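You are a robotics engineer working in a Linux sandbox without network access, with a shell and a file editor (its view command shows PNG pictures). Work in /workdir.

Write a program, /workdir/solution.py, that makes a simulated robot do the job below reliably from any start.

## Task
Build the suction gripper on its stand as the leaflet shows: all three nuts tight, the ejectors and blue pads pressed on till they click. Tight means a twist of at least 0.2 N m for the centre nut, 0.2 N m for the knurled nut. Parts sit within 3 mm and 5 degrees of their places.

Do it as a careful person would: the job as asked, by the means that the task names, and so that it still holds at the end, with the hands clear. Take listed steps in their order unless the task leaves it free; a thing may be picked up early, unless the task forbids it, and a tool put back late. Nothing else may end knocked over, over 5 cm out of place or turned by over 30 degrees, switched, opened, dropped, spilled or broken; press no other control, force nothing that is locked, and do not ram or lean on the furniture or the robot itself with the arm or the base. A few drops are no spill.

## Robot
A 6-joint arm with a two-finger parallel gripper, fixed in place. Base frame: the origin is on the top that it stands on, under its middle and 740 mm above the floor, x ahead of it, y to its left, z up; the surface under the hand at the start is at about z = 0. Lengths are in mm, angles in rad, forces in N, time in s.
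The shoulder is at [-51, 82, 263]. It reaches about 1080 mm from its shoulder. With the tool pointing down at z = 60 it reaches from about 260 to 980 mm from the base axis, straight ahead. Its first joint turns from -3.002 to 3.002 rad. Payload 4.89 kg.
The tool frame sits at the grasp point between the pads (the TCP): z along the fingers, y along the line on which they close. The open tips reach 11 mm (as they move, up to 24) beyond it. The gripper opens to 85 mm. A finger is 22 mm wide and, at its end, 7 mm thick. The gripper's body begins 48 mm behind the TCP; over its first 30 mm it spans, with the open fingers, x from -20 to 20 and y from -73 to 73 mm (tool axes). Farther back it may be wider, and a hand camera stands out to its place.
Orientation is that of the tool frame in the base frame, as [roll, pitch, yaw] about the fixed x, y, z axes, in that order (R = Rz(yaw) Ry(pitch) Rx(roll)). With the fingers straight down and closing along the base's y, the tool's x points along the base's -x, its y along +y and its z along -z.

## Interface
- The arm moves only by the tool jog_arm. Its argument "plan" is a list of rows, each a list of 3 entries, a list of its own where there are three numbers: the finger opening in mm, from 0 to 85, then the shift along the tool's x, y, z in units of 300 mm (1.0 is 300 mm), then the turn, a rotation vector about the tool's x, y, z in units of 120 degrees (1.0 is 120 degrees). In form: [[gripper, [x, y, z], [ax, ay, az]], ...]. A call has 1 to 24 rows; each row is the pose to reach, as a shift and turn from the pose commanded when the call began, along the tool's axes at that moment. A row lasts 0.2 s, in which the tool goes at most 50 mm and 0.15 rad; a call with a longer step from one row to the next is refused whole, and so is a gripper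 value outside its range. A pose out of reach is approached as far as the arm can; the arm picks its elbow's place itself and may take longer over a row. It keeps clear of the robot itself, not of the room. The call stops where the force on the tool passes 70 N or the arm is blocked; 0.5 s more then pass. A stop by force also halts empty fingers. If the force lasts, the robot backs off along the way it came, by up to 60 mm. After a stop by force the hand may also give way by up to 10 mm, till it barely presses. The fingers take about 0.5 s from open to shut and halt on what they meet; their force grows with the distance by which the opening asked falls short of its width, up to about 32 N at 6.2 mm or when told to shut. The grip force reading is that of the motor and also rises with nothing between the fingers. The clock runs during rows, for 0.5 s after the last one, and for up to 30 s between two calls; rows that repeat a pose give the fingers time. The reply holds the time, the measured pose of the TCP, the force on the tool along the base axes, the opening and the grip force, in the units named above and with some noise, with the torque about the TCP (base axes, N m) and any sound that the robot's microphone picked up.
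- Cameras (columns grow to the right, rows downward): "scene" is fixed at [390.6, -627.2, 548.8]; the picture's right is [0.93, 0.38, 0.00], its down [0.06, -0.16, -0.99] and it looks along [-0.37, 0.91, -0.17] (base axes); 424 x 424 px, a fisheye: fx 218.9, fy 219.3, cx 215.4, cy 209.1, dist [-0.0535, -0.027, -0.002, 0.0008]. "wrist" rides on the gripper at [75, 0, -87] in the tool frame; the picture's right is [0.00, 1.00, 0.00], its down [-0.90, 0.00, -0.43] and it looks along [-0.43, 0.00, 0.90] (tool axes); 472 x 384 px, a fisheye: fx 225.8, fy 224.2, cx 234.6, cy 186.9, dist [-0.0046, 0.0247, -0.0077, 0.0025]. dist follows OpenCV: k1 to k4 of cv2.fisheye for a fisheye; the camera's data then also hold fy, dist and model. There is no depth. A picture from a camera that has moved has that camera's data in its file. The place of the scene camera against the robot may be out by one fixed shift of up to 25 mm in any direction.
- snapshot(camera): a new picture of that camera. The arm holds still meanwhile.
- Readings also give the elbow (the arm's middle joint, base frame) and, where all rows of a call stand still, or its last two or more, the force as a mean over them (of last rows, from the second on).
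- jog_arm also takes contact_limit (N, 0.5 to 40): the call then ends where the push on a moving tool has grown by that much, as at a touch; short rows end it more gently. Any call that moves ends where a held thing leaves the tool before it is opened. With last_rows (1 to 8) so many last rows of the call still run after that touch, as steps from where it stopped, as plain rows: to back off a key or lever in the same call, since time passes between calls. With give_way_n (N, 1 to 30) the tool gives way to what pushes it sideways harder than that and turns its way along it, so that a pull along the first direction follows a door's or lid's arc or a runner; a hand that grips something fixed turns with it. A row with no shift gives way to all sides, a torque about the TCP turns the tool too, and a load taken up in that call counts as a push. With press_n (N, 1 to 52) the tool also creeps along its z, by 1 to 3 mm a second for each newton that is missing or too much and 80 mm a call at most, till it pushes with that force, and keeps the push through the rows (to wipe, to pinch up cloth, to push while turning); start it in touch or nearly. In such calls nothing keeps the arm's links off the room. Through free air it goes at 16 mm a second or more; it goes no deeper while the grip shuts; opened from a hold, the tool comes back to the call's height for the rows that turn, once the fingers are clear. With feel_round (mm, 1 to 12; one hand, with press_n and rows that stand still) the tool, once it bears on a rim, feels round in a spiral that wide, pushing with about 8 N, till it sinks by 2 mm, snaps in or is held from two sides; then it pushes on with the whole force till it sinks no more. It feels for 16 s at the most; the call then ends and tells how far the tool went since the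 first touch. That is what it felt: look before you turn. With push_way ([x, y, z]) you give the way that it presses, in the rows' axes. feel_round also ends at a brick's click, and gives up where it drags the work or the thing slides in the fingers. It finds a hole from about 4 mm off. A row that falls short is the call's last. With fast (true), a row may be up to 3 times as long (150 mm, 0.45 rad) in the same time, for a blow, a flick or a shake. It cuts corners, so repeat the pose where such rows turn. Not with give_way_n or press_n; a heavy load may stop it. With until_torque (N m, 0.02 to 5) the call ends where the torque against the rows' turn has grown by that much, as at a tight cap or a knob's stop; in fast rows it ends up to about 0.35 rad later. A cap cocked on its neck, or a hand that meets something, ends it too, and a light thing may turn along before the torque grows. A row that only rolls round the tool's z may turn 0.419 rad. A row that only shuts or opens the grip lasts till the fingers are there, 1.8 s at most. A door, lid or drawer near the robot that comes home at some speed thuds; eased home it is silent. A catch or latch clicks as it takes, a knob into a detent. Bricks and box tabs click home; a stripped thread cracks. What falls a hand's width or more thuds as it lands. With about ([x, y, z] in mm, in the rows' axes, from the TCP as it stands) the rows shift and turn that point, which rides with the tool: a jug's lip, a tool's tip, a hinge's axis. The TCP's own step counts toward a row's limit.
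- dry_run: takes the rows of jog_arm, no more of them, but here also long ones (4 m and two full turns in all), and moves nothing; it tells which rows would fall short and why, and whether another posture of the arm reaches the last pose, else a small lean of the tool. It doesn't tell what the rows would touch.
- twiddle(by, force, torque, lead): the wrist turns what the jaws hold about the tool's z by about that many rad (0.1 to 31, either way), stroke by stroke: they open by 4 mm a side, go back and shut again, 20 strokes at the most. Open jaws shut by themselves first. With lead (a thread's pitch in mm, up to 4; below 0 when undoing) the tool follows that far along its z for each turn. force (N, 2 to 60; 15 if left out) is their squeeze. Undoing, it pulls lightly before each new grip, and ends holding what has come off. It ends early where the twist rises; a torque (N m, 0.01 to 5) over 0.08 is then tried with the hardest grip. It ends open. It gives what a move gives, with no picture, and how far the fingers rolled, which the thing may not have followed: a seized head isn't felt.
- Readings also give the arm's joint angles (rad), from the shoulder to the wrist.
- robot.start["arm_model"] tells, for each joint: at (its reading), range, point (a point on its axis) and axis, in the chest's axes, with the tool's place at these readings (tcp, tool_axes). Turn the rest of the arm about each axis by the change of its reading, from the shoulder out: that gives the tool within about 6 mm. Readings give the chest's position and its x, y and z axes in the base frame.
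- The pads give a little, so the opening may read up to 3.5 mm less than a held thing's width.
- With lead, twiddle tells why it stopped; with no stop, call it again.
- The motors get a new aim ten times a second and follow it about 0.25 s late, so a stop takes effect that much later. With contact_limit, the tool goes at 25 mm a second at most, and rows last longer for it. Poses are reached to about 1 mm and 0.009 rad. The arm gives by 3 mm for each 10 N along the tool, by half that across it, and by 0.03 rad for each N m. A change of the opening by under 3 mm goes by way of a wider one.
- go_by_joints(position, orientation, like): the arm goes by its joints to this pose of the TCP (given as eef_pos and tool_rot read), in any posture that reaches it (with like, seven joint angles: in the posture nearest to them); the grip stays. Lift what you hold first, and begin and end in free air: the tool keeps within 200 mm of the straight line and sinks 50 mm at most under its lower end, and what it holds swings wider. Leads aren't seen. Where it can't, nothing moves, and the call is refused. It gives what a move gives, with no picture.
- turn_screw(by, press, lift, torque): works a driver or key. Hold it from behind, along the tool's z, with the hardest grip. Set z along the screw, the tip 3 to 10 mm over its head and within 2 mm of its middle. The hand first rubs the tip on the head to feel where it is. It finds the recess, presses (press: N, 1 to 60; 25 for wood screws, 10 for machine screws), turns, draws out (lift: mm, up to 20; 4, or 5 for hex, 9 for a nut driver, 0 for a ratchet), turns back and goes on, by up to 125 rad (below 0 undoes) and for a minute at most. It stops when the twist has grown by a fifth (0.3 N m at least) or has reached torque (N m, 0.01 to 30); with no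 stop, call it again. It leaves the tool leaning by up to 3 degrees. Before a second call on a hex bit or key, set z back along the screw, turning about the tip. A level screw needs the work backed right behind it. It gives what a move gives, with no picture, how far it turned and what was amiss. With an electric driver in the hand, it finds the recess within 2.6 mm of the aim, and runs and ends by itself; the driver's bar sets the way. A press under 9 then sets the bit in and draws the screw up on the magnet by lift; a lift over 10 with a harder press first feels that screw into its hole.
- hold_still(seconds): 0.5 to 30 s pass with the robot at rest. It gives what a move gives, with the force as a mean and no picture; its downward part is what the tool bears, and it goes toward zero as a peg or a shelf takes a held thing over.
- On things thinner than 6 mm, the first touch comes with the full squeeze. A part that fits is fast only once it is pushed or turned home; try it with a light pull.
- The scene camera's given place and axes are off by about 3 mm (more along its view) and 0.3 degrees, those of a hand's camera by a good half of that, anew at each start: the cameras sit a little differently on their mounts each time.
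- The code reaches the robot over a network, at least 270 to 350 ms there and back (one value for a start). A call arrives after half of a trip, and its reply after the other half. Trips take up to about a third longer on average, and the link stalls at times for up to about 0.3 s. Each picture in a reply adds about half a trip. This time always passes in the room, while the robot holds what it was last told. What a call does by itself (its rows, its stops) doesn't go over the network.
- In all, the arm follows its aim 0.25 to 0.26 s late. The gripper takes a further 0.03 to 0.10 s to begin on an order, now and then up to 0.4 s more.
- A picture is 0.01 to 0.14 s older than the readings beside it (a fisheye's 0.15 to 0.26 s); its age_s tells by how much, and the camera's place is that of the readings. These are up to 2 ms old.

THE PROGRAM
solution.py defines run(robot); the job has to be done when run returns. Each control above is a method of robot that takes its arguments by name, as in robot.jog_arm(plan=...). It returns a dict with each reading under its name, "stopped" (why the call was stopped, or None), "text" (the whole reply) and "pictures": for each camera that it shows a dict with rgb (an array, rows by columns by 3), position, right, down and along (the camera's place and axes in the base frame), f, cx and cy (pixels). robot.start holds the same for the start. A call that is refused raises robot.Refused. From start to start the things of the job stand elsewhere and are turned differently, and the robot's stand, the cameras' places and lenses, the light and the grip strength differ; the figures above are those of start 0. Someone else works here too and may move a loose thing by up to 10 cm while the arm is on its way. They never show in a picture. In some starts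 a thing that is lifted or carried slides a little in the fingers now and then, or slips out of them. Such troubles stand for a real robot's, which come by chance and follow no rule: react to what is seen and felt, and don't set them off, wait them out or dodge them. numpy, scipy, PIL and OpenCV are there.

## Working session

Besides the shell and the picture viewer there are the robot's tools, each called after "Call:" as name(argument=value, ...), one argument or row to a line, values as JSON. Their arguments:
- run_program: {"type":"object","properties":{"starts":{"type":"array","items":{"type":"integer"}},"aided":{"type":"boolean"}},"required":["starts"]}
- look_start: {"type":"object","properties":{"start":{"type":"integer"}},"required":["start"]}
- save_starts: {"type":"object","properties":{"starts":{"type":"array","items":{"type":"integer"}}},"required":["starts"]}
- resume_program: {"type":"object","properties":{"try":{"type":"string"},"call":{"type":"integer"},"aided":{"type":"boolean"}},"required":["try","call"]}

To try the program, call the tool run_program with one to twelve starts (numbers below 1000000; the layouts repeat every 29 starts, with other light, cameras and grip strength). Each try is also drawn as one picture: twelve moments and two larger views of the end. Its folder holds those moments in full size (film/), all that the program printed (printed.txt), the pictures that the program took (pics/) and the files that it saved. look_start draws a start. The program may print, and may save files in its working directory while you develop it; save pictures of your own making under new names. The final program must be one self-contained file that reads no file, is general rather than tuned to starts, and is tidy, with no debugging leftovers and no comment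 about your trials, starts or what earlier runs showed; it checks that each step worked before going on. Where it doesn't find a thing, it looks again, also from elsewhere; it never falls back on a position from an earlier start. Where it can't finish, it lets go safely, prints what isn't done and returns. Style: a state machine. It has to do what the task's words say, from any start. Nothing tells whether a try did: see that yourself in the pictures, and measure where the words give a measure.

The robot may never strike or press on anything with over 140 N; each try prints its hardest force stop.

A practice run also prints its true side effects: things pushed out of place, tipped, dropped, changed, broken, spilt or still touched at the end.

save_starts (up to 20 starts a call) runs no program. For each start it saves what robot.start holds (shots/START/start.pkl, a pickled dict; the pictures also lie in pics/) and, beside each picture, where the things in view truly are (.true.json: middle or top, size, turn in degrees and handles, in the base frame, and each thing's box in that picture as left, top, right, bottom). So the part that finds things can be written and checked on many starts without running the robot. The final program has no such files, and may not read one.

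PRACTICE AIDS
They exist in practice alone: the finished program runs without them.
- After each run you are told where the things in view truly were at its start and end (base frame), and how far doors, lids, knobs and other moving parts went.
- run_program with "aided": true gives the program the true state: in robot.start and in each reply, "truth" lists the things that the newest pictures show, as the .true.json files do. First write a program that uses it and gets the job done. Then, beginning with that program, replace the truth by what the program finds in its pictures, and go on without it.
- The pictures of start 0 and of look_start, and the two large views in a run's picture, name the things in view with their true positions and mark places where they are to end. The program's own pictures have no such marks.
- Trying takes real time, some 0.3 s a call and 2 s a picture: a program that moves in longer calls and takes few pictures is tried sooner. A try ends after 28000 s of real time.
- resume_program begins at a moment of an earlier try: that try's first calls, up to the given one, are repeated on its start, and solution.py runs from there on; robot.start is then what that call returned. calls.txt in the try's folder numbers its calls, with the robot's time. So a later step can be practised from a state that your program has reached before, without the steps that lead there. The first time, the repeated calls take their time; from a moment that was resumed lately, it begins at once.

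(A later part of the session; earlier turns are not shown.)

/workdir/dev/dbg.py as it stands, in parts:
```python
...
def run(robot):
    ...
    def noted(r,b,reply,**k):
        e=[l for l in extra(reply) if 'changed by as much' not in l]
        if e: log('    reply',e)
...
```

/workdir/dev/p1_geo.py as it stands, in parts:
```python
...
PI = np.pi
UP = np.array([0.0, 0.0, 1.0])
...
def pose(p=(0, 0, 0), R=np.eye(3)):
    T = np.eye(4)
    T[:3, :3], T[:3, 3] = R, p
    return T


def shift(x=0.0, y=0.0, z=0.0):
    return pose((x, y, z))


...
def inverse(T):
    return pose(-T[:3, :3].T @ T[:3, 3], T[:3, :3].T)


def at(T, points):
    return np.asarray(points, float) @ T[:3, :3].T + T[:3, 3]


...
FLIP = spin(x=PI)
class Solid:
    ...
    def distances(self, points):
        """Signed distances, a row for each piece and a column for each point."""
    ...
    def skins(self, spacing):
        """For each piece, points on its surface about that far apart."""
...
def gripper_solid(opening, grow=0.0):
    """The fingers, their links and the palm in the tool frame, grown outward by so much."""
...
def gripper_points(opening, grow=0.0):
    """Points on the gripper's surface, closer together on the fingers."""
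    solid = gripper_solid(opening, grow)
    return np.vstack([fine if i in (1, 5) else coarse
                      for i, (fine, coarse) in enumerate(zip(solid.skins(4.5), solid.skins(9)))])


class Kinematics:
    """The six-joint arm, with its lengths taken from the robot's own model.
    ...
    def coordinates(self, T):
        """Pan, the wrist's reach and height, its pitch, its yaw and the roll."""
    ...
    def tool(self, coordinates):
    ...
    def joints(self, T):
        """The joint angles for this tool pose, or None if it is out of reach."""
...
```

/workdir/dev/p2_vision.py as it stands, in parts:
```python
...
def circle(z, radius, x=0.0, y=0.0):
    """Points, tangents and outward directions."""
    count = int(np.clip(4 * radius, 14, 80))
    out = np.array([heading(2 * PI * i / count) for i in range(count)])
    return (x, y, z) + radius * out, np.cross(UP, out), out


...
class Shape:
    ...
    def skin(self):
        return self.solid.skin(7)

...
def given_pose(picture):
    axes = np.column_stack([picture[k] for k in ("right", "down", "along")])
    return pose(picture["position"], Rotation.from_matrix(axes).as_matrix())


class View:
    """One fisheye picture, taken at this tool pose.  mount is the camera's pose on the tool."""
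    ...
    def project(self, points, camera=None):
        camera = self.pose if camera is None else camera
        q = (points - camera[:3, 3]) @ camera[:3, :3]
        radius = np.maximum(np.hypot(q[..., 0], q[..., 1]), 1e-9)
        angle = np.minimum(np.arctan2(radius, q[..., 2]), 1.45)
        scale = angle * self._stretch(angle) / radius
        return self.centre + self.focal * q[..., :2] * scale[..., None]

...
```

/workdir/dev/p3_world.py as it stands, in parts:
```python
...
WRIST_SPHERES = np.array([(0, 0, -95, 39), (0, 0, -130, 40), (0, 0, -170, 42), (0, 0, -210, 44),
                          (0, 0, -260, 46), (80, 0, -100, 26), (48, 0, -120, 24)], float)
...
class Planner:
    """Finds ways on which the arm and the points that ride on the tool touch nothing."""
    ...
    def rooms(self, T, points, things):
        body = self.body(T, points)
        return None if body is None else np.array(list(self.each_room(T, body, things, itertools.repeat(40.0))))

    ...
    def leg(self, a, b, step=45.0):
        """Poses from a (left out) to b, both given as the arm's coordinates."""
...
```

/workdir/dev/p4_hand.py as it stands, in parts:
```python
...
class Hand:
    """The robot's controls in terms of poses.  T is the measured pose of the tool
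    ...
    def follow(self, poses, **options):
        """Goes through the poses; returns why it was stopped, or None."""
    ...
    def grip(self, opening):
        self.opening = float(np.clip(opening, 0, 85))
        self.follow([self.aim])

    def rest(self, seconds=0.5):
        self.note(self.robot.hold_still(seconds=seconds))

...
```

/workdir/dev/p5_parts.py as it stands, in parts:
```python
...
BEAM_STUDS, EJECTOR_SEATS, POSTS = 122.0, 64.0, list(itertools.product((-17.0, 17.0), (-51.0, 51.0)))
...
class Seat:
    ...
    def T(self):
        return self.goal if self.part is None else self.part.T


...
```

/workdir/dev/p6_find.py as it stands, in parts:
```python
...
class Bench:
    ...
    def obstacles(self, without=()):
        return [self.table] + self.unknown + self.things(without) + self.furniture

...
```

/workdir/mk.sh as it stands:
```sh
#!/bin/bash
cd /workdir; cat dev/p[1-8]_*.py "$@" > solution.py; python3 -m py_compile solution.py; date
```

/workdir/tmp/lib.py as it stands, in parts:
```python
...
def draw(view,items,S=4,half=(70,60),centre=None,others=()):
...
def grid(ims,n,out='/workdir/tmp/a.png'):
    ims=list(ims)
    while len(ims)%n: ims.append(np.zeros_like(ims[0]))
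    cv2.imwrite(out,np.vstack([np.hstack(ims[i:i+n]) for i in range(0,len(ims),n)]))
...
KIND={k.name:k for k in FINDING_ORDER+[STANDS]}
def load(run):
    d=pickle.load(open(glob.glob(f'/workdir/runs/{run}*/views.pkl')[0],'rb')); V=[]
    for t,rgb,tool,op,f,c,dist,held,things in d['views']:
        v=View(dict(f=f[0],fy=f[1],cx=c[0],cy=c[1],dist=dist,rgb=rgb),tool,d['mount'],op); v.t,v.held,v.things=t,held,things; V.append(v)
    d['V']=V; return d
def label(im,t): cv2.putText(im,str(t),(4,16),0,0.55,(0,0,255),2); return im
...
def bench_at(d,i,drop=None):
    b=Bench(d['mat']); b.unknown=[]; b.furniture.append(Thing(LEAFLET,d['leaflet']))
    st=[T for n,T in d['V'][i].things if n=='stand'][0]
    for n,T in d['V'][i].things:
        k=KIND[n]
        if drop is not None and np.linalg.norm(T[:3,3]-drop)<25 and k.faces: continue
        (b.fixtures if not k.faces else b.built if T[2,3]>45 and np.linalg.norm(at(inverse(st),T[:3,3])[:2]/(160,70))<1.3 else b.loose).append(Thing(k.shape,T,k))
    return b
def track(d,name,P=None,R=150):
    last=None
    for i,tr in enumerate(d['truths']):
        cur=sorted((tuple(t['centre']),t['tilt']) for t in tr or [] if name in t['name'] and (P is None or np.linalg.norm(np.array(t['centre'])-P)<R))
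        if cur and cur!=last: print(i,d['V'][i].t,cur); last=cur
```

View /workdir/tmp/a.png

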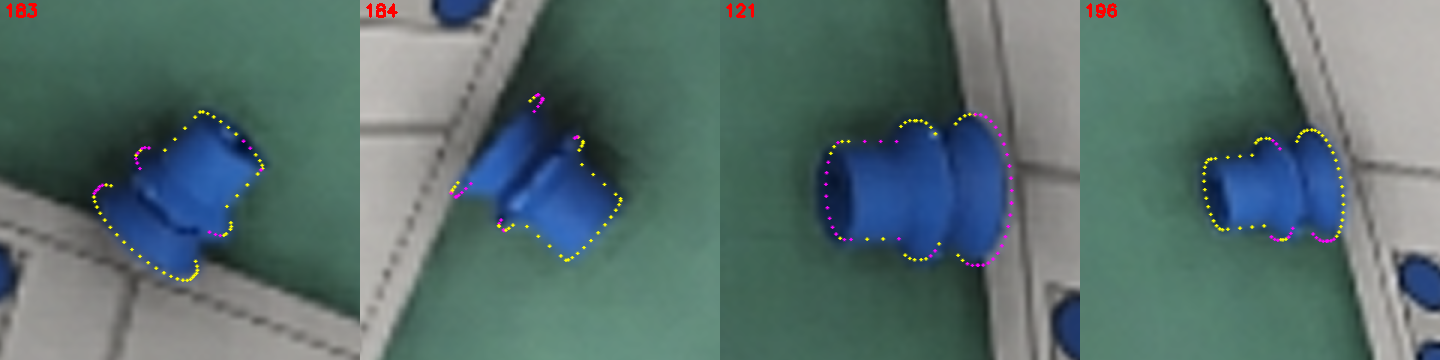

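```bash
cd /workdir && awk '$1>235 && $1<275 || $1>505 && $1<600' runs/020_start14/log.txt | grep -v "settle" | cut -c1-230 | head -70; grep -n "70 N\|force on" runs/020_start14/log.txt | cut -c1-200; awk '$1>1245 && $1<1290' runs/020_start17/log.txt | cut -c1-200
```

```text
  236.4     look 37
  236.4   refresh True [-0.1   0.18  0.6  -0.42  0.44 -0.02]
  241.7   feel [0.66 0.24 0.28]
  243.4   grip 0 39.8 [-0.05 -0.32  0.24]
  243.4     look 38
  243.4   hold q 1.00 change [ 1.45  0.52 -1.36  0.99 -0.79 -0.18] mid [-1.83 -0.19 19.6 ] w 39.8
  245.9   feel [ 0.26 -0.13  0.21]
  248.3     reply ['stopped in row 7: the held thing left the tool; the commanded pose is now the measured one']
  249.7 SAY put_on: the cross beam slipped out of the fingers
  254.7     look 39
  257.4     look 40
  257.4   detect 2 [('cross beam', array([675.81, 161.55,  13.18]), 5)]
  257.4 plan cross beam [675.81 161.55  13.18] tilt 5 aside False ('cost 0.1 sq 1 flip 0 open 52 back 48 worldlean 5', 'tip', array([ 0., -0.,  2.])) cpu 0.2
  265.0     look 41
  265.0   refresh True [-0.25  0.31  0.42  0.51  0.06  0.  ]
  270.3   feel [-0.33  0.07 -0.06]
  272.0   grip 0 39.9 [-0.69 -0.15  0.06]
  272.0     look 42
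  272.0   hold q 1.00 change [ 1.28  0.4  -1.47  0.62 -0.77 -0.09] mid [-0.67 -0.19 20.04] w 39.9
  274.4   feel [0.08 0.82 0.32]
  510.0     look 53
  510.0   built [('cross beam', array([ 0.38,  0.2 ,  0.14, -0.01,  0.06,  0.06]))]
  510.0 SAY the centre nut is on
  510.0 plan pad plate [335.61 128.51   8.75] tilt 18 aside False ('cost 1.8 sq 1 flip 0 open 68 back 48 worldlean 17', 'tip', array([-0. ,  0. ,  4.5])) cpu 0.3
  516.5     look 54
  516.5   refresh True [-1.03 -0.15  0.56  0.92  0.46  0.18]
  521.7   feel [ 0.04 -0.63 -0.36]
  523.4     reply ['stops so far: 1, the hardest at 70 N', 'stopped in row 1: the force on the tool passed its limit at 70 N (the readings are from after the stop); the c']
  523.4   grip 0 0.0 [-2.42  1.71 11.92]
  525.1     reply ['stops so far: 1, the hardest at 70 N']
  526.7     reply ['stops so far: 1, the hardest at 70 N']
  526.7 SAY pick: the fingers didn't close on the pad plate
  528.2     reply ['stops so far: 1, the hardest at 70 N']
  528.2 plan pad plate [335.77 127.7    9.6 ] tilt 18 aside False ('cost 2.0 sq 1 flip 0 open 68 back 48 worldlean 18', 'tip', array([0. , 0. , 4.5])) cpu 0.2
  533.6     reply ['stops so far: 1, the hardest at 70 N']
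  535.3     reply ['stops so far: 1, the hardest at 70 N']
  535.3     look 55
  535.3   refresh True [ 0.24 -0.01 -0.39 -0.9  -1.08  1.29]
  537.0     reply ['stops so far: 1, the hardest at 70 N']
  538.0     reply ['stops so far: 1, the hardest at 70 N']
  540.4     reply ['stops so far: 1, the hardest at 70 N']
  540.4   feel [0.31 0.67 0.06]
  542.3     reply ['stops so far: 2, the hardest at 70 N', 'stopped in row 1: the force on the tool passed its limit at 70 N (the readings are from after the stop); the c']
  542.3   grip 0 0.1 [-1.04  1.56 15.76]
  543.8     reply ['stops so far: 2, the hardest at 70 N']
  545.4     reply ['stops so far: 2, the hardest at 70 N']
  545.4 SAY pick: the fingers didn't close on the pad plate
  546.9     reply ['stops so far: 2, the hardest at 70 N']
  546.9 plan pad plate [335.77 127.81   9.15] tilt 17 aside False ('cost 2.1 sq 1 flip 0 open 64 back 48 worldlean 17', 'tip', array([ 0., 20.,  3.])) cpu 0.4
  552.5     reply ['stops so far: 2, the hardest at 70 N']
  554.1     reply ['stops so far: 2, the hardest at 70 N']
  554.1     look 56
  554.1   refresh False [0. 0. 0. 0. 0. 0.]
  554.1 SAY pick: the pad plate isn't where it was
  556.3     reply ['stops so far: 2, the hardest at 70 N']
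  558.5     reply ['stops so far: 2, the hardest at 70 N']
  558.5     look 57
  561.6     reply ['stops so far: 2, the hardest at 70 N']
  561.6     look 58
  561.6   detect 2 [('pad plate', array([333.94, 136.91,   3.97]), 7)]
  561.6 plan pad plate [333.94 136.91   3.97] tilt 7 aside True ('cost 5.0 sq 0 flip 0 open 68 back 48 worldlean 7', 'tip', array([ -0., -32.,   3.])) cpu 1.3
  566.6     reply ['stops so far: 2, the hardest at 70 N']
  566.6     look 59
  566.6   refresh True [ 0.01 -0.6  -0.34 -0.16 -0.07  0.13]
  568.3     reply ['stops so far: 2, the hardest at 70 N']
  569.3     reply ['stops so far: 2, the hardest at 70 N']
  571.7     reply ['stops so far: 2, the hardest at 70 N']
  571.7   feel [-0.3   0.66 -0.86]
  573.5     reply ['stops so far: 2, the hardest at 70 N']
  573.5   grip 0 55.9 [0.25 1.03 0.42]
158:  523.4     reply ['stops so far: 1, the hardest at 70 N', 'stopped in row 1: the force on the tool passed its limit at 70 N (the readings are from after the stop); the c']
160:  525.1     reply ['stops so far: 1, the hardest at 70 N']
161:  526.7     reply ['stops so far: 1, the hardest at 70 N']
163:  528.2     reply ['stops so far: 1, the hardest at 70 N']
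165:  533.6     reply ['stops so far: 1, the hardest at 70 N']
166:  535.3     reply ['stops so far: 1, the hardest at 70 N']
169:  537.0     reply ['stops so far: 1, the hardest at 70 N']
170:  538.0     reply ['stops so far: 1, the hardest at 70 N']
172:  540.4     reply ['stops so far: 1, the hardest at 70 N']
174:  542.3     reply ['stops so far: 2, the hardest at 70 N', 'stopped in row 1: the force on the tool passed its limit at 70 N (the readings are from after the stop); the c']
176:  543.8     reply ['stops so far: 2, the hardest at 70 N']
177:  545.4     reply ['stops so far: 2, the hardest at 70 N']
179:  546.9     reply ['stops so far: 2, the hardest at 70 N']
181:  552.5     reply ['stops so far: 2, the hardest at 70 N']
182:  554.1     reply ['stops so far: 2, the hardest at 70 N']
186:  556.3     reply ['stops so far: 2, the hardest at 70 N']
187:  558.5     reply ['stops so far: 2, the hardest at 70 N']
189:  561.6     reply ['stops so far: 2, the hardest at 70 N']
193:  566.6     reply ['stops so far: 2, the hardest at 70 N']
196:  568.3     reply ['stops so far: 2, the hardest at 70 N']
197:  569.3     reply ['stops so far: 2, the hardest at 70 N']
199:  571.7     reply ['stops so far: 2, the hardest at 70 N']
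201:  573.5     reply ['stops so far: 2, the hardest at 70 N']
205:  575.9     reply ['stops so far: 2, the hardest at 70 N']
207:  577.4     reply ['stops so far: 2, the hardest at 70 N']
210:  579.3     reply ['stops so far: 2, the hardest at 70 N']
211:  581.4     reply ['stops so far: 2, the hardest at 70 N']
213:  582.6     reply ['stops so far: 2, the hardest at 70 N']
214:  584.2     reply ['stops so far: 2, the hardest at 70 N']
219:  586.4     reply ['stops so far: 2, the hardest at 70 N']
222:  588.1     reply ['stops so far: 2, the hardest at 70 N']
223:  589.2     reply ['stops so far: 2, the hardest at 70 N']
225:  591.6     reply ['stops so far: 2, the hardest at 70 N']
227:  593.3     reply ['stops so far: 2, the hardest at 70 N']
231:  595.8     reply ['stops so far: 2, the hardest at 70 N']
233:  599.4     reply ['stops so far: 2, the hardest at 70 N']
236:  601.1     reply ['stops so far: 2, the hardest at 70 N']
237:  603.4     reply ['stops so far: 2, the hardest at 70 N']
239:  605.8     reply ['stops so far: 2, the hardest at 70 N']
241:  608.3     reply ['stops so far: 2, the hardest at 70 N']
245:  613.3     reply ['the tool went since the first touch: [-0.6, -1.2, -22.9]', 'stops so far: 2, the hardest at 70 N', 'stopped in row 2: it sank and bears again, or is held from two sides; the co
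247:  614.6     reply ['stops so far: 2, the hardest at 70 N']
249:  615.8     reply ['stops so far: 2, the hardest at 70 N']
250:  617.5     reply ['stops so far: 2, the hardest at 70 N']
255:  621.5     reply ['stops so far: 2, the hardest at 70 N']
258:  623.2     reply ['stops so far: 2, the hardest at 70 N']
259:  624.2     reply ['stops so far: 2, the hardest at 70 N']
260:  626.4     reply ['stops so far: 2, the hardest at 70 N']
262:  629.1     reply ['stops so far: 2, the hardest at 70 N']
264:  630.8     reply ['stops so far: 2, the hardest at 70 N']
268:  633.3     reply ['stops so far: 2, the hardest at 70 N']
270:  637.6     reply ['stops so far: 2, the hardest at 70 N']
273:  640.1     reply ['stops so far: 2, the hardest at 70 N']
274:  642.3     reply ['stops so far: 2, the hardest at 70 N']
275:  644.6     reply ['stops so far: 2, the hardest at 70 N']
277:  647.0     reply ['stops so far: 2, the hardest at 70 N']
279:  649.4     reply ['stops so far: 2, the hardest at 70 N']
283:  656.0     reply ['the tool went since the first touch: [-0.4, -1.0, 0.0]', 'stops so far: 2, the hardest at 70 N', 'stopped in row 2: it sank and bears again, or is held from two sides; the comm
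285:  657.2     reply ['stops so far: 2, the hardest at 70 N']
287:  658.5     reply ['stops so far: 2, the hardest at 70 N']
288:  660.1     reply ['stops so far: 2, the hardest at 70 N']
293:  666.0     reply ['stops so far: 2, the hardest at 70 N']
296:  667.6     reply ['stops so far: 2, the hardest at 70 N']
297:  668.6     reply ['stops so far: 2, the hardest at 70 N']
299:  671.3     reply ['stops so far: 2, the hardest at 70 N']
301:  672.5     reply ['stops so far: 2, the hardest at 70 N']
305:  674.9     reply ['stops so far: 2, the hardest at 70 N']
307:  677.9     reply ['stops so far: 2, the hardest at 70 N']
310:  679.7     reply ['stops so far: 2, the hardest at 70 N']
311:  682.0     reply ['stops so far: 2, the hardest at 70 N']
312:  684.2     reply ['stops so far: 2, the hardest at 70 N']
314:  686.1     reply ['stops so far: 2, the hardest at 70 N']
316:  687.3     reply ['stops so far: 2, the hardest at 70 N']
318:  688.6     reply ['stops so far: 2, the hardest at 70 N']
319:  690.3     reply ['stops so far: 2, the hardest at 70 N']
322:  692.0     reply ['stops so far: 2, the hardest at 70 N']
323:  693.0     reply ['stops so far: 2, the hardest at 70 N']
324:  694.2     reply ['stops so far: 2, the hardest at 70 N']
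325:  696.4     reply ['stops so far: 2, the hardest at 70 N']
326:  698.7     reply ['stops so far: 2, the hardest at 70 N']
328:  700.5     reply ['stops so far: 2, the hardest at 70 N']
330:  759.4     reply ['stops so far: 2, the hardest at 70 N', 'fingers rolled: 18.5', 'strokes: 7']
332:  761.0     reply ['stops so far: 2, the hardest at 70 N']
335:  762.9     reply ['stops so far: 2, the hardest at 70 N']
336:  764.0     reply ['stops so far: 2, the hardest at 70 N']
337:  765.3     reply ['stops so far: 2, the hardest at 70 N']
339:  767.1     reply ['stops so far: 2, the hardest at 70 N']
341:  837.0     reply ['stops so far: 2, the hardest at 70 N', 'fingers rolled: 19.024', 'strokes: 7']
343:  838.7     reply ['stops so far: 2, the hardest at 70 N']
346:  840.7     reply ['stops so far: 2, the hardest at 70 N']
347:  841.7     reply ['stops so far: 2, the hardest at 70 N']
348:  843.0     reply ['stops so far: 2, the hardest at 70 N']
349:  845.2     reply ['stops so far: 2, the hardest at 70 N']
351:  847.1     reply ['stops so far: 2, the hardest at 70 N']
353:  869.1     reply ['stops so far: 2, the hardest at 70 N', 'fingers rolled: 0.96', 'strokes: 2', 'stopped: the twist at the wrist rose to the torque asked for']
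355:  870.8     reply ['stops so far: 2, the hardest at 70 N']
358:  875.2     reply ['stops so far: 2, the hardest at 70 N']
360:  880.8     reply ['stops so far: 2, the hardest at 70 N']
361:  882.4     reply ['stops so far: 2, the hardest at 70 N']
366:  887.0     reply ['stops so far: 2, the hardest at 70 N']
369:  888.6     reply ['stops so far: 2, the hardest at 70 N']
370:  889.6     reply ['stops so far: 2, the hardest at 70 N']
372:  892.3     reply ['stops so far: 2, the hardest at 70 N']
374:  893.5     reply ['stops so far: 2, the hardest at 70 N']
378:  895.9     reply ['stops so far: 2, the hardest at 70 N']
380:  902.5     reply ['stops so far: 2, the hardest at 70 N']
383:  904.5     reply ['stops so far: 2, the hardest at 70 N']
384:  906.7     reply ['stops so far: 2, the hardest at 70 N']
386:  908.6     reply ['stops so far: 2, the hardest at 70 N']
388:  909.9     reply ['stops so far: 2, the hardest at 70 N']
390:  911.2     reply ['stops so far: 2, the hardest at 70 N']
391:  912.8     reply ['stops so far: 2, the hardest at 70 N']
394:  914.9     reply ['stops so far: 2, the hardest at 70 N']
395:  916.0     reply ['stops so far: 2, the hardest at 70 N']
396:  917.2     reply ['stops so far: 2, the hardest at 70 N']
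397:  919.5     reply ['stops so far: 2, the hardest at 70 N']
399:  921.3     reply ['stops so far: 2, the hardest at 70 N']
401:  981.9     reply ['stops so far: 2, the hardest at 70 N', 'fingers rolled: 18.326', 'strokes: 7']
403:  983.6     reply ['stops so far: 2, the hardest at 70 N']
406:  985.3     reply ['stops so far: 2, the hardest at 70 N']
407:  986.4     reply ['stops so far: 2, the hardest at 70 N']
408:  987.7     reply ['stops so far: 2, the hardest at 70 N']
410:  989.5     reply ['stops so far: 2, the hardest at 70 N']
412: 1058.8     reply ['stops so far: 2, the hardest at 70 N', 'fingers rolled: 18.85', 'strokes: 7']
414: 1060.4     reply ['stops so far: 2, the hardest at 70 N']
417: 1062.6     reply ['stops so far: 2, the hardest at 70 N']
418: 1063.7     reply ['stops so far: 2, the hardest at 70 N']
419: 1064.9     reply ['stops so far: 2, the hardest at 70 N']
420: 1067.1     reply ['stops so far: 2, the hardest at 70 N']
422: 1069.0     reply ['stops so far: 2, the hardest at 70 N']
424: 1090.4     reply ['stops so far: 2, the hardest at 70 N', 'fingers rolled: 0.96', 'strokes: 2', 'stopped: the twist at the wrist rose to the torque asked for']
426: 1092.0     reply ['stops so far: 2, the hardest at 70 N']
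429: 1096.3     reply ['stops so far: 2, the hardest at 70 N']
431: 1101.8     reply ['stops so far: 2, the hardest at 70 N']
432: 1103.4     reply ['stops so far: 2, the hardest at 70 N']
437: 1107.4     reply ['stops so far: 2, the hardest at 70 N']
440: 1110.4     reply ['stops so far: 2, the hardest at 70 N']
441: 1111.4     reply ['stops so far: 2, the hardest at 70 N']
443: 1114.1     reply ['stops so far: 2, the hardest at 70 N']
445: 1115.8     reply ['stops so far: 2, the hardest at 70 N']
449: 1118.2     reply ['stops so far: 2, the hardest at 70 N']
451: 1121.6     reply ['stops so far: 2, the hardest at 70 N']
454: 1123.4     reply ['stops so far: 2, the hardest at 70 N']
455: 1125.6     reply ['stops so far: 2, the hardest at 70 N']
456: 1127.8     reply ['stops so far: 2, the hardest at 70 N']
458: 1129.7     reply ['stops so far: 2, the hardest at 70 N']
460: 1131.7     reply ['heard: snap', 'stops so far: 2, the hardest at 70 N']
462: 1132.9     reply ['stops so far: 2, the hardest at 70 N']
464: 1134.2     reply ['stops so far: 2, the hardest at 70 N']
465: 1135.9     reply ['stops so far: 2, the hardest at 70 N']
470: 1140.7     reply ['stops so far: 2, the hardest at 70 N']
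473: 1144.0     reply ['stops so far: 2, the hardest at 70 N']
474: 1145.1     reply ['stops so far: 2, the hardest at 70 N']
476: 1147.7     reply ['stops so far: 2, the hardest at 70 N']
478: 1149.4     reply ['stops so far: 2, the hardest at 70 N']
482: 1151.8     reply ['stops so far: 2, the hardest at 70 N']
484: 1155.0     reply ['stops so far: 2, the hardest at 70 N']
487: 1156.8     reply ['stops so far: 2, the hardest at 70 N']
488: 1159.0     reply ['stops so far: 2, the hardest at 70 N']
490: 1160.9     reply ['stops so far: 2, the hardest at 70 N']
492: 1162.9     reply ['heard: snap', 'stops so far: 2, the hardest at 70 N']
494: 1164.3     reply ['stops so far: 2, the hardest at 70 N']
496: 1166.1     reply ['stops so far: 2, the hardest at 70 N']
497: 1167.8     reply ['stops so far: 2, the hardest at 70 N']
502: 1170.9     reply ['stops so far: 2, the hardest at 70 N']
505: 1172.6     reply ['stops so far: 2, the hardest at 70 N']
506: 1173.6     reply ['stops so far: 2, the hardest at 70 N']
508: 1176.3     reply ['stops so far: 2, the hardest at 70 N']
510: 1177.5     reply ['stops so far: 2, the hardest at 70 N']
514: 1180.0     reply ['stops so far: 2, the hardest at 70 N']
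516: 1183.2     reply ['stops so far: 2, the hardest at 70 N']
519: 1185.0     reply ['stops so far: 2, the hardest at 70 N']
521: 1186.9     reply ['stops so far: 2, the hardest at 70 N']
523: 1188.8     reply ['stops so far: 2, the hardest at 70 N']
527: 1196.7     reply ['the tool went since the first touch: [1.5, -1.1, -5.7]', 'stops so far: 2, the hardest at 70 N', 'stopped in row 2: it sank and bears again, or is held from two sides; the comm
529: 1198.8     reply ['heard: snap', 'stops so far: 2, the hardest at 70 N']
531: 1200.1     reply ['stops so far: 2, the hardest at 70 N']
533: 1201.7     reply ['stops so far: 2, the hardest at 70 N']
534: 1203.4     reply ['stops so far: 2, the hardest at 70 N']
539: 1207.2     reply ['stops so far: 2, the hardest at 70 N']
542: 1208.8     reply ['stops so far: 2, the hardest at 70 N']
543: 1210.0     reply ['stops so far: 2, the hardest at 70 N']
545: 1212.6     reply ['stops so far: 2, the hardest at 70 N']
547: 1213.9     reply ['stops so far: 2, the hardest at 70 N']
551: 1216.3     reply ['stops so far: 2, the hardest at 70 N']
553: 1219.6     reply ['stops so far: 2, the hardest at 70 N']
556: 1221.4     reply ['stops so far: 2, the hardest at 70 N']
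557: 1223.6     reply ['stops so far: 2, the hardest at 70 N']
558: 1225.9     reply ['stops so far: 2, the hardest at 70 N']
560: 1227.7     reply ['stops so far: 2, the hardest at 70 N']
562: 1229.5     reply ['stops so far: 2, the hardest at 70 N']
564: 1231.6     reply ['heard: snap', 'stops so far: 2, the hardest at 70 N']
566: 1232.8     reply ['stops so far: 2, the hardest at 70 N']
568: 1234.9     reply ['stops so far: 2, the hardest at 70 N']
569: 1236.5     reply ['stops so far: 2, the hardest at 70 N']
574: 1241.7     reply ['stops so far: 2, the hardest at 70 N']
577: 1243.4     reply ['stops so far: 2, the hardest at 70 N']
578: 1244.4     reply ['stops so far: 2, the hardest at 70 N']
580: 1247.1     reply ['stops so far: 2, the hardest at 70 N']
582: 1248.3     reply ['stops so far: 2, the hardest at 70 N']
586: 1250.8     reply ['stops so far: 2, the hardest at 70 N']
588: 1254.3     reply ['stops so far: 2, the hardest at 70 N']
591: 1259.1     reply ['stops so far: 2, the hardest at 70 N']
594: 1261.1     reply ['stops so far: 2, the hardest at 70 N']
595: 1263.1     reply ['stops so far: 2, the hardest at 70 N']
597: 1264.3     reply ['stops so far: 2, the hardest at 70 N']
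598: 1266.0     reply ['stops so far: 2, the hardest at 70 N']
603: 1268.8     reply ['stops so far: 2, the hardest at 70 N']
606: 1270.5     reply ['stops so far: 2, the hardest at 70 N']
607: 1271.5     reply ['stops so far: 2, the hardest at 70 N']
609: 1273.9     reply ['stops so far: 2, the hardest at 70 N']
611: 1275.2     reply ['stops so far: 2, the hardest at 70 N']
615: 1277.7     reply ['stops so far: 2, the hardest at 70 N']
617: 1281.2     reply ['stops so far: 2, the hardest at 70 N']
620: 1283.0     reply ['stops so far: 2, the hardest at 70 N']
621: 1285.2     reply ['stops so far: 2, the hardest at 70 N']
622: 1287.5     reply ['stops so far: 2, the hardest at 70 N']
624: 1289.4     reply ['stops so far: 2, the hardest at 70 N']
626: 1291.5     reply ['heard: snap', 'stops so far: 2, the hardest at 70 N']
628: 1292.7     reply ['stops so far: 2, the hardest at 70 N']
630: 1294.4     reply ['stops so far: 2, the hardest at 70 N']
631: 1296.0     reply ['stops so far: 2, the hardest at 70 N']
636: 1301.5     reply ['stops so far: 2, the hardest at 70 N']
639: 1303.2     reply ['stops so far: 2, the hardest at 70 N']
640: 1304.3     reply ['stops so far: 2, the hardest at 70 N']
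642: 1306.7     reply ['stops so far: 2, the hardest at 70 N']
644: 1307.9     reply ['stops so far: 2, the hardest at 70 N']
648: 1310.4     reply ['stops so far: 2, the hardest at 70 N']
650: 1314.2     reply ['stops so far: 2, the hardest at 70 N']
653: 1316.0     reply ['stops so far: 2, the hardest at 70 N']
654: 1318.2     reply ['stops so far: 2, the hardest at 70 N']
655: 1320.5     reply ['stops so far: 2, the hardest at 70 N']
657: 1322.3     reply ['stops so far: 2, the hardest at 70 N']
659: 1324.4     reply ['heard: snap', 'stops so far: 2, the hardest at 70 N']
661: 1325.7     reply ['stops so far: 2, the hardest at 70 N']
663: 1327.4     reply ['stops so far: 2, the hardest at 70 N']
664: 1329.0     reply ['stops so far: 2, the hardest at 70 N']
669: 1333.7     reply ['stops so far: 2, the hardest at 70 N']
672: 1335.2     reply ['stops so far: 2, the hardest at 70 N']
673: 1336.2     reply ['stops so far: 2, the hardest at 70 N']
675: 1338.7     reply ['stops so far: 2, the hardest at 70 N']
677: 1339.9     reply ['stops so far: 2, the hardest at 70 N']
681: 1342.3     reply ['stops so far: 2, the hardest at 70 N']
683: 1344.9     reply ['stops so far: 2, the hardest at 70 N']
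686: 1346.7     reply ['stops so far: 2, the hardest at 70 N']
688: 1348.6     reply ['stops so far: 2, the hardest at 70 N']
690: 1350.6     reply ['heard: snap', 'stops so far: 2, the hardest at 70 N']
692: 1351.9     reply ['stops so far: 2, the hardest at 70 N']
694: 1353.5     reply ['stops so far: 2, the hardest at 70 N']
695: 1355.2     reply ['stops so far: 2, the hardest at 70 N']
700: 1360.2     reply ['stops so far: 2, the hardest at 70 N']
703: 1362.6     reply ['stops so far: 2, the hardest at 70 N']
704: 1363.8     reply ['stops so far: 2, the hardest at 70 N']
706: 1366.4     reply ['stops so far: 2, the hardest at 70 N']
708: 1367.7     reply ['stops so far: 2, the hardest at 70 N']
712: 1370.0     reply ['stops so far: 2, the hardest at 70 N']
714: 1373.5     reply ['stops so far: 2, the hardest at 70 N']
717: 1375.3     reply ['stops so far: 2, the hardest at 70 N']
718: 1377.5     reply ['stops so far: 2, the hardest at 70 N']
720: 1379.4     reply ['stops so far: 2, the hardest at 70 N']
722: 1381.4     reply ['heard: snap', 'stops so far: 2, the hardest at 70 N']
724: 1382.6     reply ['stops so far: 2, the hardest at 70 N']
726: 1384.3     reply ['stops so far: 2, the hardest at 70 N']
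727: 1385.9     reply ['stops so far: 2, the hardest at 70 N']
732: 1389.6     reply ['stops so far: 2, the hardest at 70 N']
735: 1391.3     reply ['stops so far: 2, the hardest at 70 N']
736: 1392.4     reply ['stops so far: 2, the hardest at 70 N']
738: 1395.0     reply ['stops so far: 2, the hardest at 70 N']
740: 1396.5     reply ['stops so far: 2, the hardest at 70 N']
744: 1399.0     reply ['stops so far: 2, the hardest at 70 N']
746: 1401.8     reply ['stops so far: 2, the hardest at 70 N']
749: 1403.6     reply ['stops so far: 2, the hardest at 70 N']
750: 1405.8     reply ['stops so far: 2, the hardest at 70 N']
751: 1408.1     reply ['stops so far: 2, the hardest at 70 N']
753: 1409.9     reply ['stops so far: 2, the hardest at 70 N']
755: 1412.0     reply ['heard: snap', 'stops so far: 2, the hardest at 70 N']
757: 1413.3     reply ['stops so far: 2, the hardest at 70 N']
759: 1414.9     reply ['stops so far: 2, the hardest at 70 N']
760: 1416.5     reply ['stops so far: 2, the hardest at 70 N']
765: 1422.2     reply ['stops so far: 2, the hardest at 70 N']
768: 1423.9     reply ['stops so far: 2, the hardest at 70 N']
769: 1424.9     reply ['stops so far: 2, the hardest at 70 N']
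771: 1427.6     reply ['stops so far: 2, the hardest at 70 N']
773: 1428.8     reply ['stops so far: 2, the hardest at 70 N']
777: 1431.4     reply ['stops so far: 2, the hardest at 70 N']
779: 1434.4     reply ['stops so far: 2, the hardest at 70 N']
782: 1436.4     reply ['stops so far: 2, the hardest at 70 N']
783: 1438.4     reply ['stops so far: 2, the hardest at 70 N']
785: 1440.0     reply ['stops so far: 2, the hardest at 70 N']
786: 1441.6     reply ['stops so far: 2, the hardest at 70 N']
791: 1444.6     reply ['stops so far: 2, the hardest at 70 N']
794: 1446.3     reply ['stops so far: 2, the hardest at 70 N']
795: 1447.3     reply ['stops so far: 2, the hardest at 70 N']
797: 1450.0     reply ['stops so far: 2, the hardest at 70 N']
799: 1451.2     reply ['stops so far: 2, the hardest at 70 N']
803: 1453.7     reply ['stops so far: 2, the hardest at 70 N']
805: 1456.3     reply ['stops so far: 2, the hardest at 70 N']
808: 1458.2     reply ['stops so far: 2, the hardest at 70 N']
809: 1460.4     reply ['stops so far: 2, the hardest at 70 N']
811: 1462.2     reply ['stops so far: 2, the hardest at 70 N']
813: 1464.3     reply ['heard: snap', 'stops so far: 2, the hardest at 70 N']
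815: 1465.5     reply ['stops so far: 2, the hardest at 70 N']
817: 1467.2     reply ['stops so far: 2, the hardest at 70 N']
818: 1468.8     reply ['stops so far: 2, the hardest at 70 N']
822: 1473.5     reply ['stops so far: 2, the hardest at 70 N']
 1248.5     look 107
 1248.5   refresh True [-0.21  0.65  0.    0.   -0.   -0.29]
 1252.9   settle [-0.42  0.03 -0.92 -0.21  0.   -0.27] 4.4 s
 1255.4   feel touched [ 0.68 -0.37 -8.62]
 1257.1 SAY pick: the fingers met something beside the ejector
 1258.6 plan ejector [377.2  659.28   0.  ] tilt 0 aside False ('cost 3.0 sq 1 flip 0 open 50 back 48 worldlean 0', 'tip', array([-0., -0.,  9.])) cpu 0.4
 1260.1     look 108
 1260.1   refresh True [ 0.28 -0.07 -0.   -0.   -0.    0.21]
 1263.9   settle [-0.    0.19  0.48  0.02  0.11 -0.17] 3.8 s
 1266.4   feel touched [ 0.19 -0.04 -8.62]
 1268.1 SAY pick: the fingers met something beside the ejector
 1269.6 plan ejector [377.08 659.55  -0.  ] tilt 0 aside False ('cost 3.9 sq 0 flip 0 open 50 back 48 worldlean 19', 'tip', array([0.  , 2.33, 6.4 ])) cpu 0.8
 1278.0     look 109
 1278.0   refresh True [-0.34 -0.96 -0.   -0.   -0.    0.1 ]
 1282.0   settle [ 0.4  -0.61  0.24  0.03 -0.11 -0.15] 4.0 s
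 1284.4   feel [-0.39 -0.3   0.26]
 1286.2   grip 0 38.2 [ 0.09 -0.06 -0.15]
 1286.2     look 110
 1286.2   hold q 0.82 change [-0.32  0.36  0.    0.    0.   -0.3 ] mid [ 0.71 -0.35 15.52] w 38.2
 1288.8   feel [-0.41  0.95  1.1 ]
```

```bash
cd /workdir && sed -i "s/if 'changed by as much' not in l\]/if 'changed by as much' not in l and 'stops so far' not in l]/" dev/dbg.py && sed -i '/stops so far: ., the hardest at .. N.\]$/d' runs/020_start14/log.txt && cat > tmp/t1.py <<'E'
exec(open('/workdir/tmp/lib.py').read())
d=load('020_start17'); V=d['V']
P=np.array([378,660,10.])
ims=[label(draw(V[i],[(KIND[n].shape,T) for n,T in V[i].things if np.linalg.norm(T[:3,3]-P)<150],3,(75,60),P),i) for i in (107,108)]
print([(n,T[:3,3]) for n,T in V[107].things if np.linalg.norm(T[:3,3]-P)<150])
d=load('020_start14'); V=d['V']
P=np.array([336,130,10.])
ims+=[label(draw(V[i],[(KIND[n].shape,T) for n,T in V[i].things if np.linalg.norm(T[:3,3]-P)<30],2,(112.5,90),P),i) for i in (54,)]
track(d,'pad plate',P,50)
grid(ims,3)
E
python3 tmp/t1.py | head -20; grep "plan ejector" runs/020_start17/log.txt | cut -c1-170
```

```text
[('pad plate', array([274.91, 621.07,  81.97])), ('knurled nut', array([275.18, 620.11,  90.52])), ('pad', array([418.98, 798.71,  -0.  ])), ('pad', array([365.53, 730.45,  -0.  ])), ('ejector', array([377.57, 659.87,   0.  ])), ('pad', array([483.95, 676.78,   0.  ])), ('pad', array([416.65, 704.27,   0.18]))]
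0 3.7 [((336.0, 134.0, 29.0), 19)]
55 535.3 [((335.0, 134.0, 29.0), 19)]
56 554.1 [((334.0, 139.0, 24.0), 7)]
60 573.5 [((334.0, 139.0, 24.0), 6)]
 1237.4 plan ejector [377.57 659.87   0.  ] tilt 0 aside False ('cost 1.0 sq 1 flip 0 open 50 back 48 worldlean 0', 'tip', array([-0., -0.,  9.])) cpu 0.4
 1258.6 plan ejector [377.2  659.28   0.  ] tilt 0 aside False ('cost 3.0 sq 1 flip 0 open 50 back 48 worldlean 0', 'tip', array([-0., -0.,  9.])) cpu 0.4
 1269.6 plan ejector [377.08 659.55  -0.  ] tilt 0 aside False ('cost 3.9 sq 0 flip 0 open 50 back 48 worldlean 19', 'tip', array([0.  , 2.33, 6.4 ])) cpu 0.8
 1299.9 plan ejector [395.68 345.84   0.18] tilt 0 aside False ('cost 0.1 sq 1 flip 0 open 30 back 60 worldlean 0', 'tip', array([ 0., -0.,  6.])) cpu 0.1
 1342.7 plan ejector [264.44 969.68   0.  ] tilt 0 aside False ('cost 4.7 sq 0 flip 0 open 50 back 48 worldlean 29', 'tip', array([-0.  ,  1.95,  9.51])) cpu 0.6
 1370.2 plan ejector [117.87 786.25   0.19] tilt 0 aside False ('cost 0.0 sq 1 flip 0 open 30 back 96 worldlean 0', 'tip', array([0., 0., 6.])) cpu 0.3
```

View /workdir/tmp/a.png

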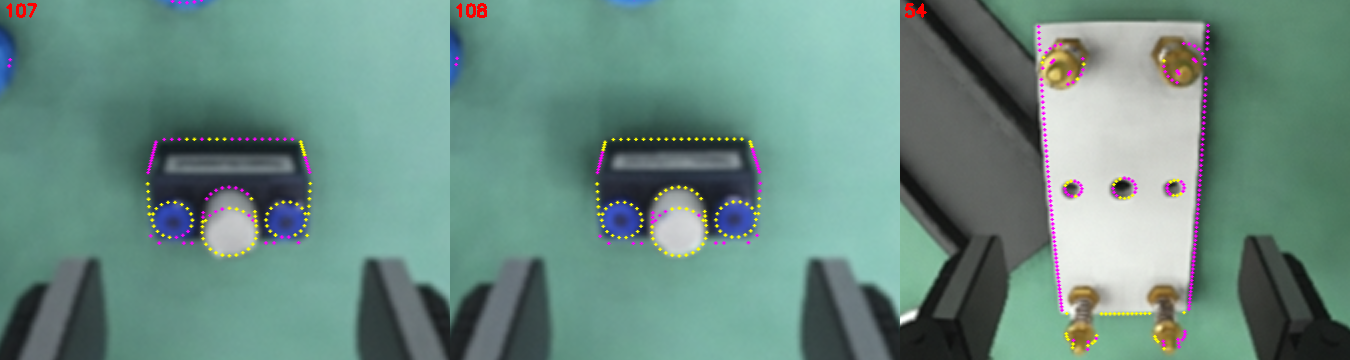

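```bash
cd /workdir && cat > tmp/t1.py <<'E'
exec(open('/workdir/tmp/lib.py').read())
d=load('020_start17'); V=d['V']
T=V[108].tool@shift(z=48-8.6); print(T)
for n,P in V[108].things:
    pts=at(inverse(T),at(P,KIND[n].shape.solid.skin(2)))
    g=gripper_solid(50).distances(pts).min(0); s=(np.linalg.norm(pts[:,None]-WRIST_SPHERES[:,:3],axis=2)-WRIST_SPHERES[:,3]).min(1)
    if min(g.min(),s.min())<25: print(n,'grip',g.min(),pts[g.argmin()],'sph',s.min(),pts[s.argmin()])
    if n=='pad plate': print(at(inverse(T),at(P,[(x,y,42) for x,y in POSTS])),at(inverse(T),at(P,[(x,y,8) for x in (-28,28) for y in (-62,62)])))
E
python3 tmp/t1.py | head -40; grep -n "125[345]\." runs/020_start17/calls.txt | cut -c1-300 | head
```

```text
[[  0.78   0.63   0.   375.69]
 [  0.63  -0.78  -0.   658.99]
 [  0.     0.    -1.    39.89]
 [  0.     0.     0.     1.  ]]
[[-227.1   200.73  -83.6 ]
 [-306.24  136.39  -83.93]
 [-205.65  174.35  -83.62]
 [-284.8   110.01  -83.95]] [[-225.57  216.12  -49.55]
 [-321.79  137.9   -49.96]
 [-190.25  172.66  -49.59]
 [-286.46   94.45  -49.99]]
pad plate grip 16.11512 [-36.12 -17.24 -50.06] sph 12.87118739018674 [-45.99 -13.34 -75.06]
[[ -72.73   11.24  -83.97]
 [-152.42  -52.42  -84.48]
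 [ -51.51  -15.32  -84.08]
 [-131.2   -78.98  -84.59]] [[ -71.07   26.51  -49.88]
 [-167.95  -50.88  -50.51]
 [ -36.12  -17.24  -50.06]
 [-133.    -94.64  -50.68]]
ejector grip 5.4713573 [-7.49 19.53 15.91] sph 60.39436096926478 [-0.06 -0.69  4.39]
397:397 1255.4 s jog_arm
```

```bash
cd /workdir && cat > tmp/t1.py <<'E'
exec(open('/workdir/tmp/lib.py').read())
d=load('020_start17'); V=d['V']
T=V[108].tool@shift(z=48-8.6)
arm=Kinematics(d['start']); P=Planner(arm,T); b=bench_at(d,108)
th=b.obstacles(); r=P.rooms(T,gripper_points(50),th)
print([(t.kind.name if t.kind else 'furn',round(float(x),1)) for t,x in zip(th,r) if x<39]); print(arm.joints(T))
E
python3 tmp/t1.py | head; ls runs/020_start17/film runs/020_start17/pics | head -30; ls start0 start0/pics
```

```text
[('furn', 18.7), ('pad plate', 9.9), ('pad', 29.3), ('ejector', 5.5)]
[ 0.94  0.86  1.42  2.29  1.57 -2.88]
runs/020_start17/film:
00_0s.png
01_48s.png
02_79s.png
03_160s.png
04_234s.png
05_301s.png
06_418s.png
07_619s.png
08_882s.png
09_1324s.png
10_1472s.png
11_1678s.png

runs/020_start17/pics:
000_scene.json
000_scene.png
000_wrist.json
000_wrist.png
002_wrist.json
002_wrist.png
005_wrist.json
005_wrist.png
007_wrist.json
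007_wrist.png
011_wrist.json
011_wrist.png
013_wrist.json
013_wrist.png
017_wrist.json
start0:
pics

start0/pics:
000_scene.json
000_scene.png
000_wrist.json
000_wrist.png
```

```bash
cd /workdir && cat > dev/e10.py <<'E'


import pickle
def run(robot):
    H=Hand(robot); arm=Kinematics(robot.start); P=Planner(arm,H.aim)
    pic=robot.start['pictures']['scene']; C=given_pose(pic); out=[]
    c=C[:3,3]+230*C[:3,2]
    T=pose(c-90*UP,FLIP[:3,:3]); b=arm.coordinates(T)
    H.follow(P.leg(arm.coordinates(H.aim),arm.coordinates(pose((450,0,450),FLIP[:3,:3]))))
    H.grip(50)
    for roll in np.arange(-2.8,2.9,PI/4):
        H.follow(P.leg(arm.coordinates(H.aim),np.r_[b[:5],roll])); H.rest(0.5)
        out.append((robot.snapshot(camera='scene')['pictures']['scene'],H.T))
    pickle.dump((out,{k:v for k,v in robot.start.items() if k!='pictures'}),open('e.pkl','wb'))
E
./mk.sh dev/e10.py
```

```text
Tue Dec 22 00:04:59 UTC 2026
```

Call:
run_program(
  starts=[0],
)

```text
start 0: the program ran to its end; ended at 46 s after 28 calls; force stops 0; side effects: none; picture: runs/021_start0/film.png
truly, at the start (base frame, mm): flange adapter middle [430.0, 134.0, 10.0], turned -153.0 degrees; cross beam middle [481.0, 24.0, 27.0], turned 31.0 degrees; pad plate middle [280.0, -170.0, 21.0], turned 91.0 degrees; pad plate middle [343.0, 145.0, 29.0], turned 14.0 degrees; centre nut middle [273.0, -63.0, 7.0], turned -145.0 degrees; knurled nut middle [550.0, -23.0, 7.0], turned -171.0 degrees; knurled nut middle [372.0, -153.0, 7.0], turned -44.0 degrees; vacuum ejector middle [615.0, 225.0, 18.0], turned -148.0 degrees; vacuum ejector middle [818.0, 704.0, 18.0], turned -42.0 degrees; suction pad middle [780.0, 408.0, 10.0], turned 164.0 degrees; suction pad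 middle [627.0, 449.0, 18.0], turned -41.0 degrees; suction pad middle [732.0, 298.0, 10.0], turned -153.0 degrees; suction pad middle [674.0, 352.0, 10.0], turned -32.0 degrees; suction pad middle [580.0, 342.0, 10.0], turned 52.0 degrees; suction pad middle [805.0, 447.0, 10.0], turned 180.0 degrees; suction pad middle [695.0, 690.0, 10.0], turned -29.0 degrees
truly, at the end (base frame, mm): flange adapter middle [430.0, 134.0, 10.0], turned -153.0 degrees; cross beam middle [481.0, 24.0, 27.0], turned 31.0 degrees; pad plate middle [280.0, -170.0, 21.0], turned 91.0 degrees; pad plate middle [343.0, 145.0, 29.0], turned 14.0 degrees; centre nut middle [273.0, -63.0, 7.0], turned -145.0 degrees; knurled nut middle [550.0, -23.0, 7.0], turned -171.0 degrees; knurled nut middle [372.0, -153.0, 7.0], turned -44.0 degrees; vacuum ejector middle [615.0, 225.0, 18.0], turned -148.0 degrees; vacuum ejector middle [818.0, 704.0, 18.0], turned -42.0 degrees; suction pad middle [780.0, 408.0, 10.0], turned 164.0 degrees; suction pad middle [627.0, 449.0, 18.0], turned -41.0 degrees; suction pad middle [732.0, 298.0, 10.0], turned -153.0 degrees; suction pad middle [674.0, 352.0, 10.0], turned -32.0 degrees; suction pad middle [580.0, 342.0, 10.0], turned 52.0 degrees; suction pad middle [805.0, 447.0, 10.0], turned 180.0 degrees; suction pad middle [695.0, 690.0, 10.0], turned -29.0 degrees
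```

```bash
cd /workdir && cat > tmp/t1.py <<'E'
exec(open('/workdir/tmp/lib.py').read())
out,start=pickle.load(open('runs/021_start0/e.pkl','rb')); ims=[]
for pic,T in out[:8]:
    v=View(pic,given_pose(pic),np.eye(4),50); S=2.0; c=at(T,(0,0,-90)); half=(85,110)
    im=draw(v,[],S,half,c); cc=v.project(c); x0=int(cc[0]-half[0]); y0=int(cc[1]-half[1])
    px=lambda P:np.int32((v.project(P)-(x0-0.5,y0-0.5))*S)
    for s in WRIST_SPHERES:
        p=at(T,s[:3]); cv2.circle(im,tuple(int(x) for x in px(p)),int(S*v.focal[0]*np.arcsin(s[3]/np.linalg.norm(p-v.eye))),(0,255,255),1)
    for sk in gripper_solid(50).skins(20): cv2.polylines(im,[cv2.convexHull(px(at(T,sk)))],True,(0,0,255),1)
    e=at(inverse(T),v.eye); ims.append(label(im,'%.0f'%np.degrees(np.arctan2(e[1],e[0]))))
grid(ims,4)
E
python3 tmp/t1.py | head
```

```text
(no output)
```

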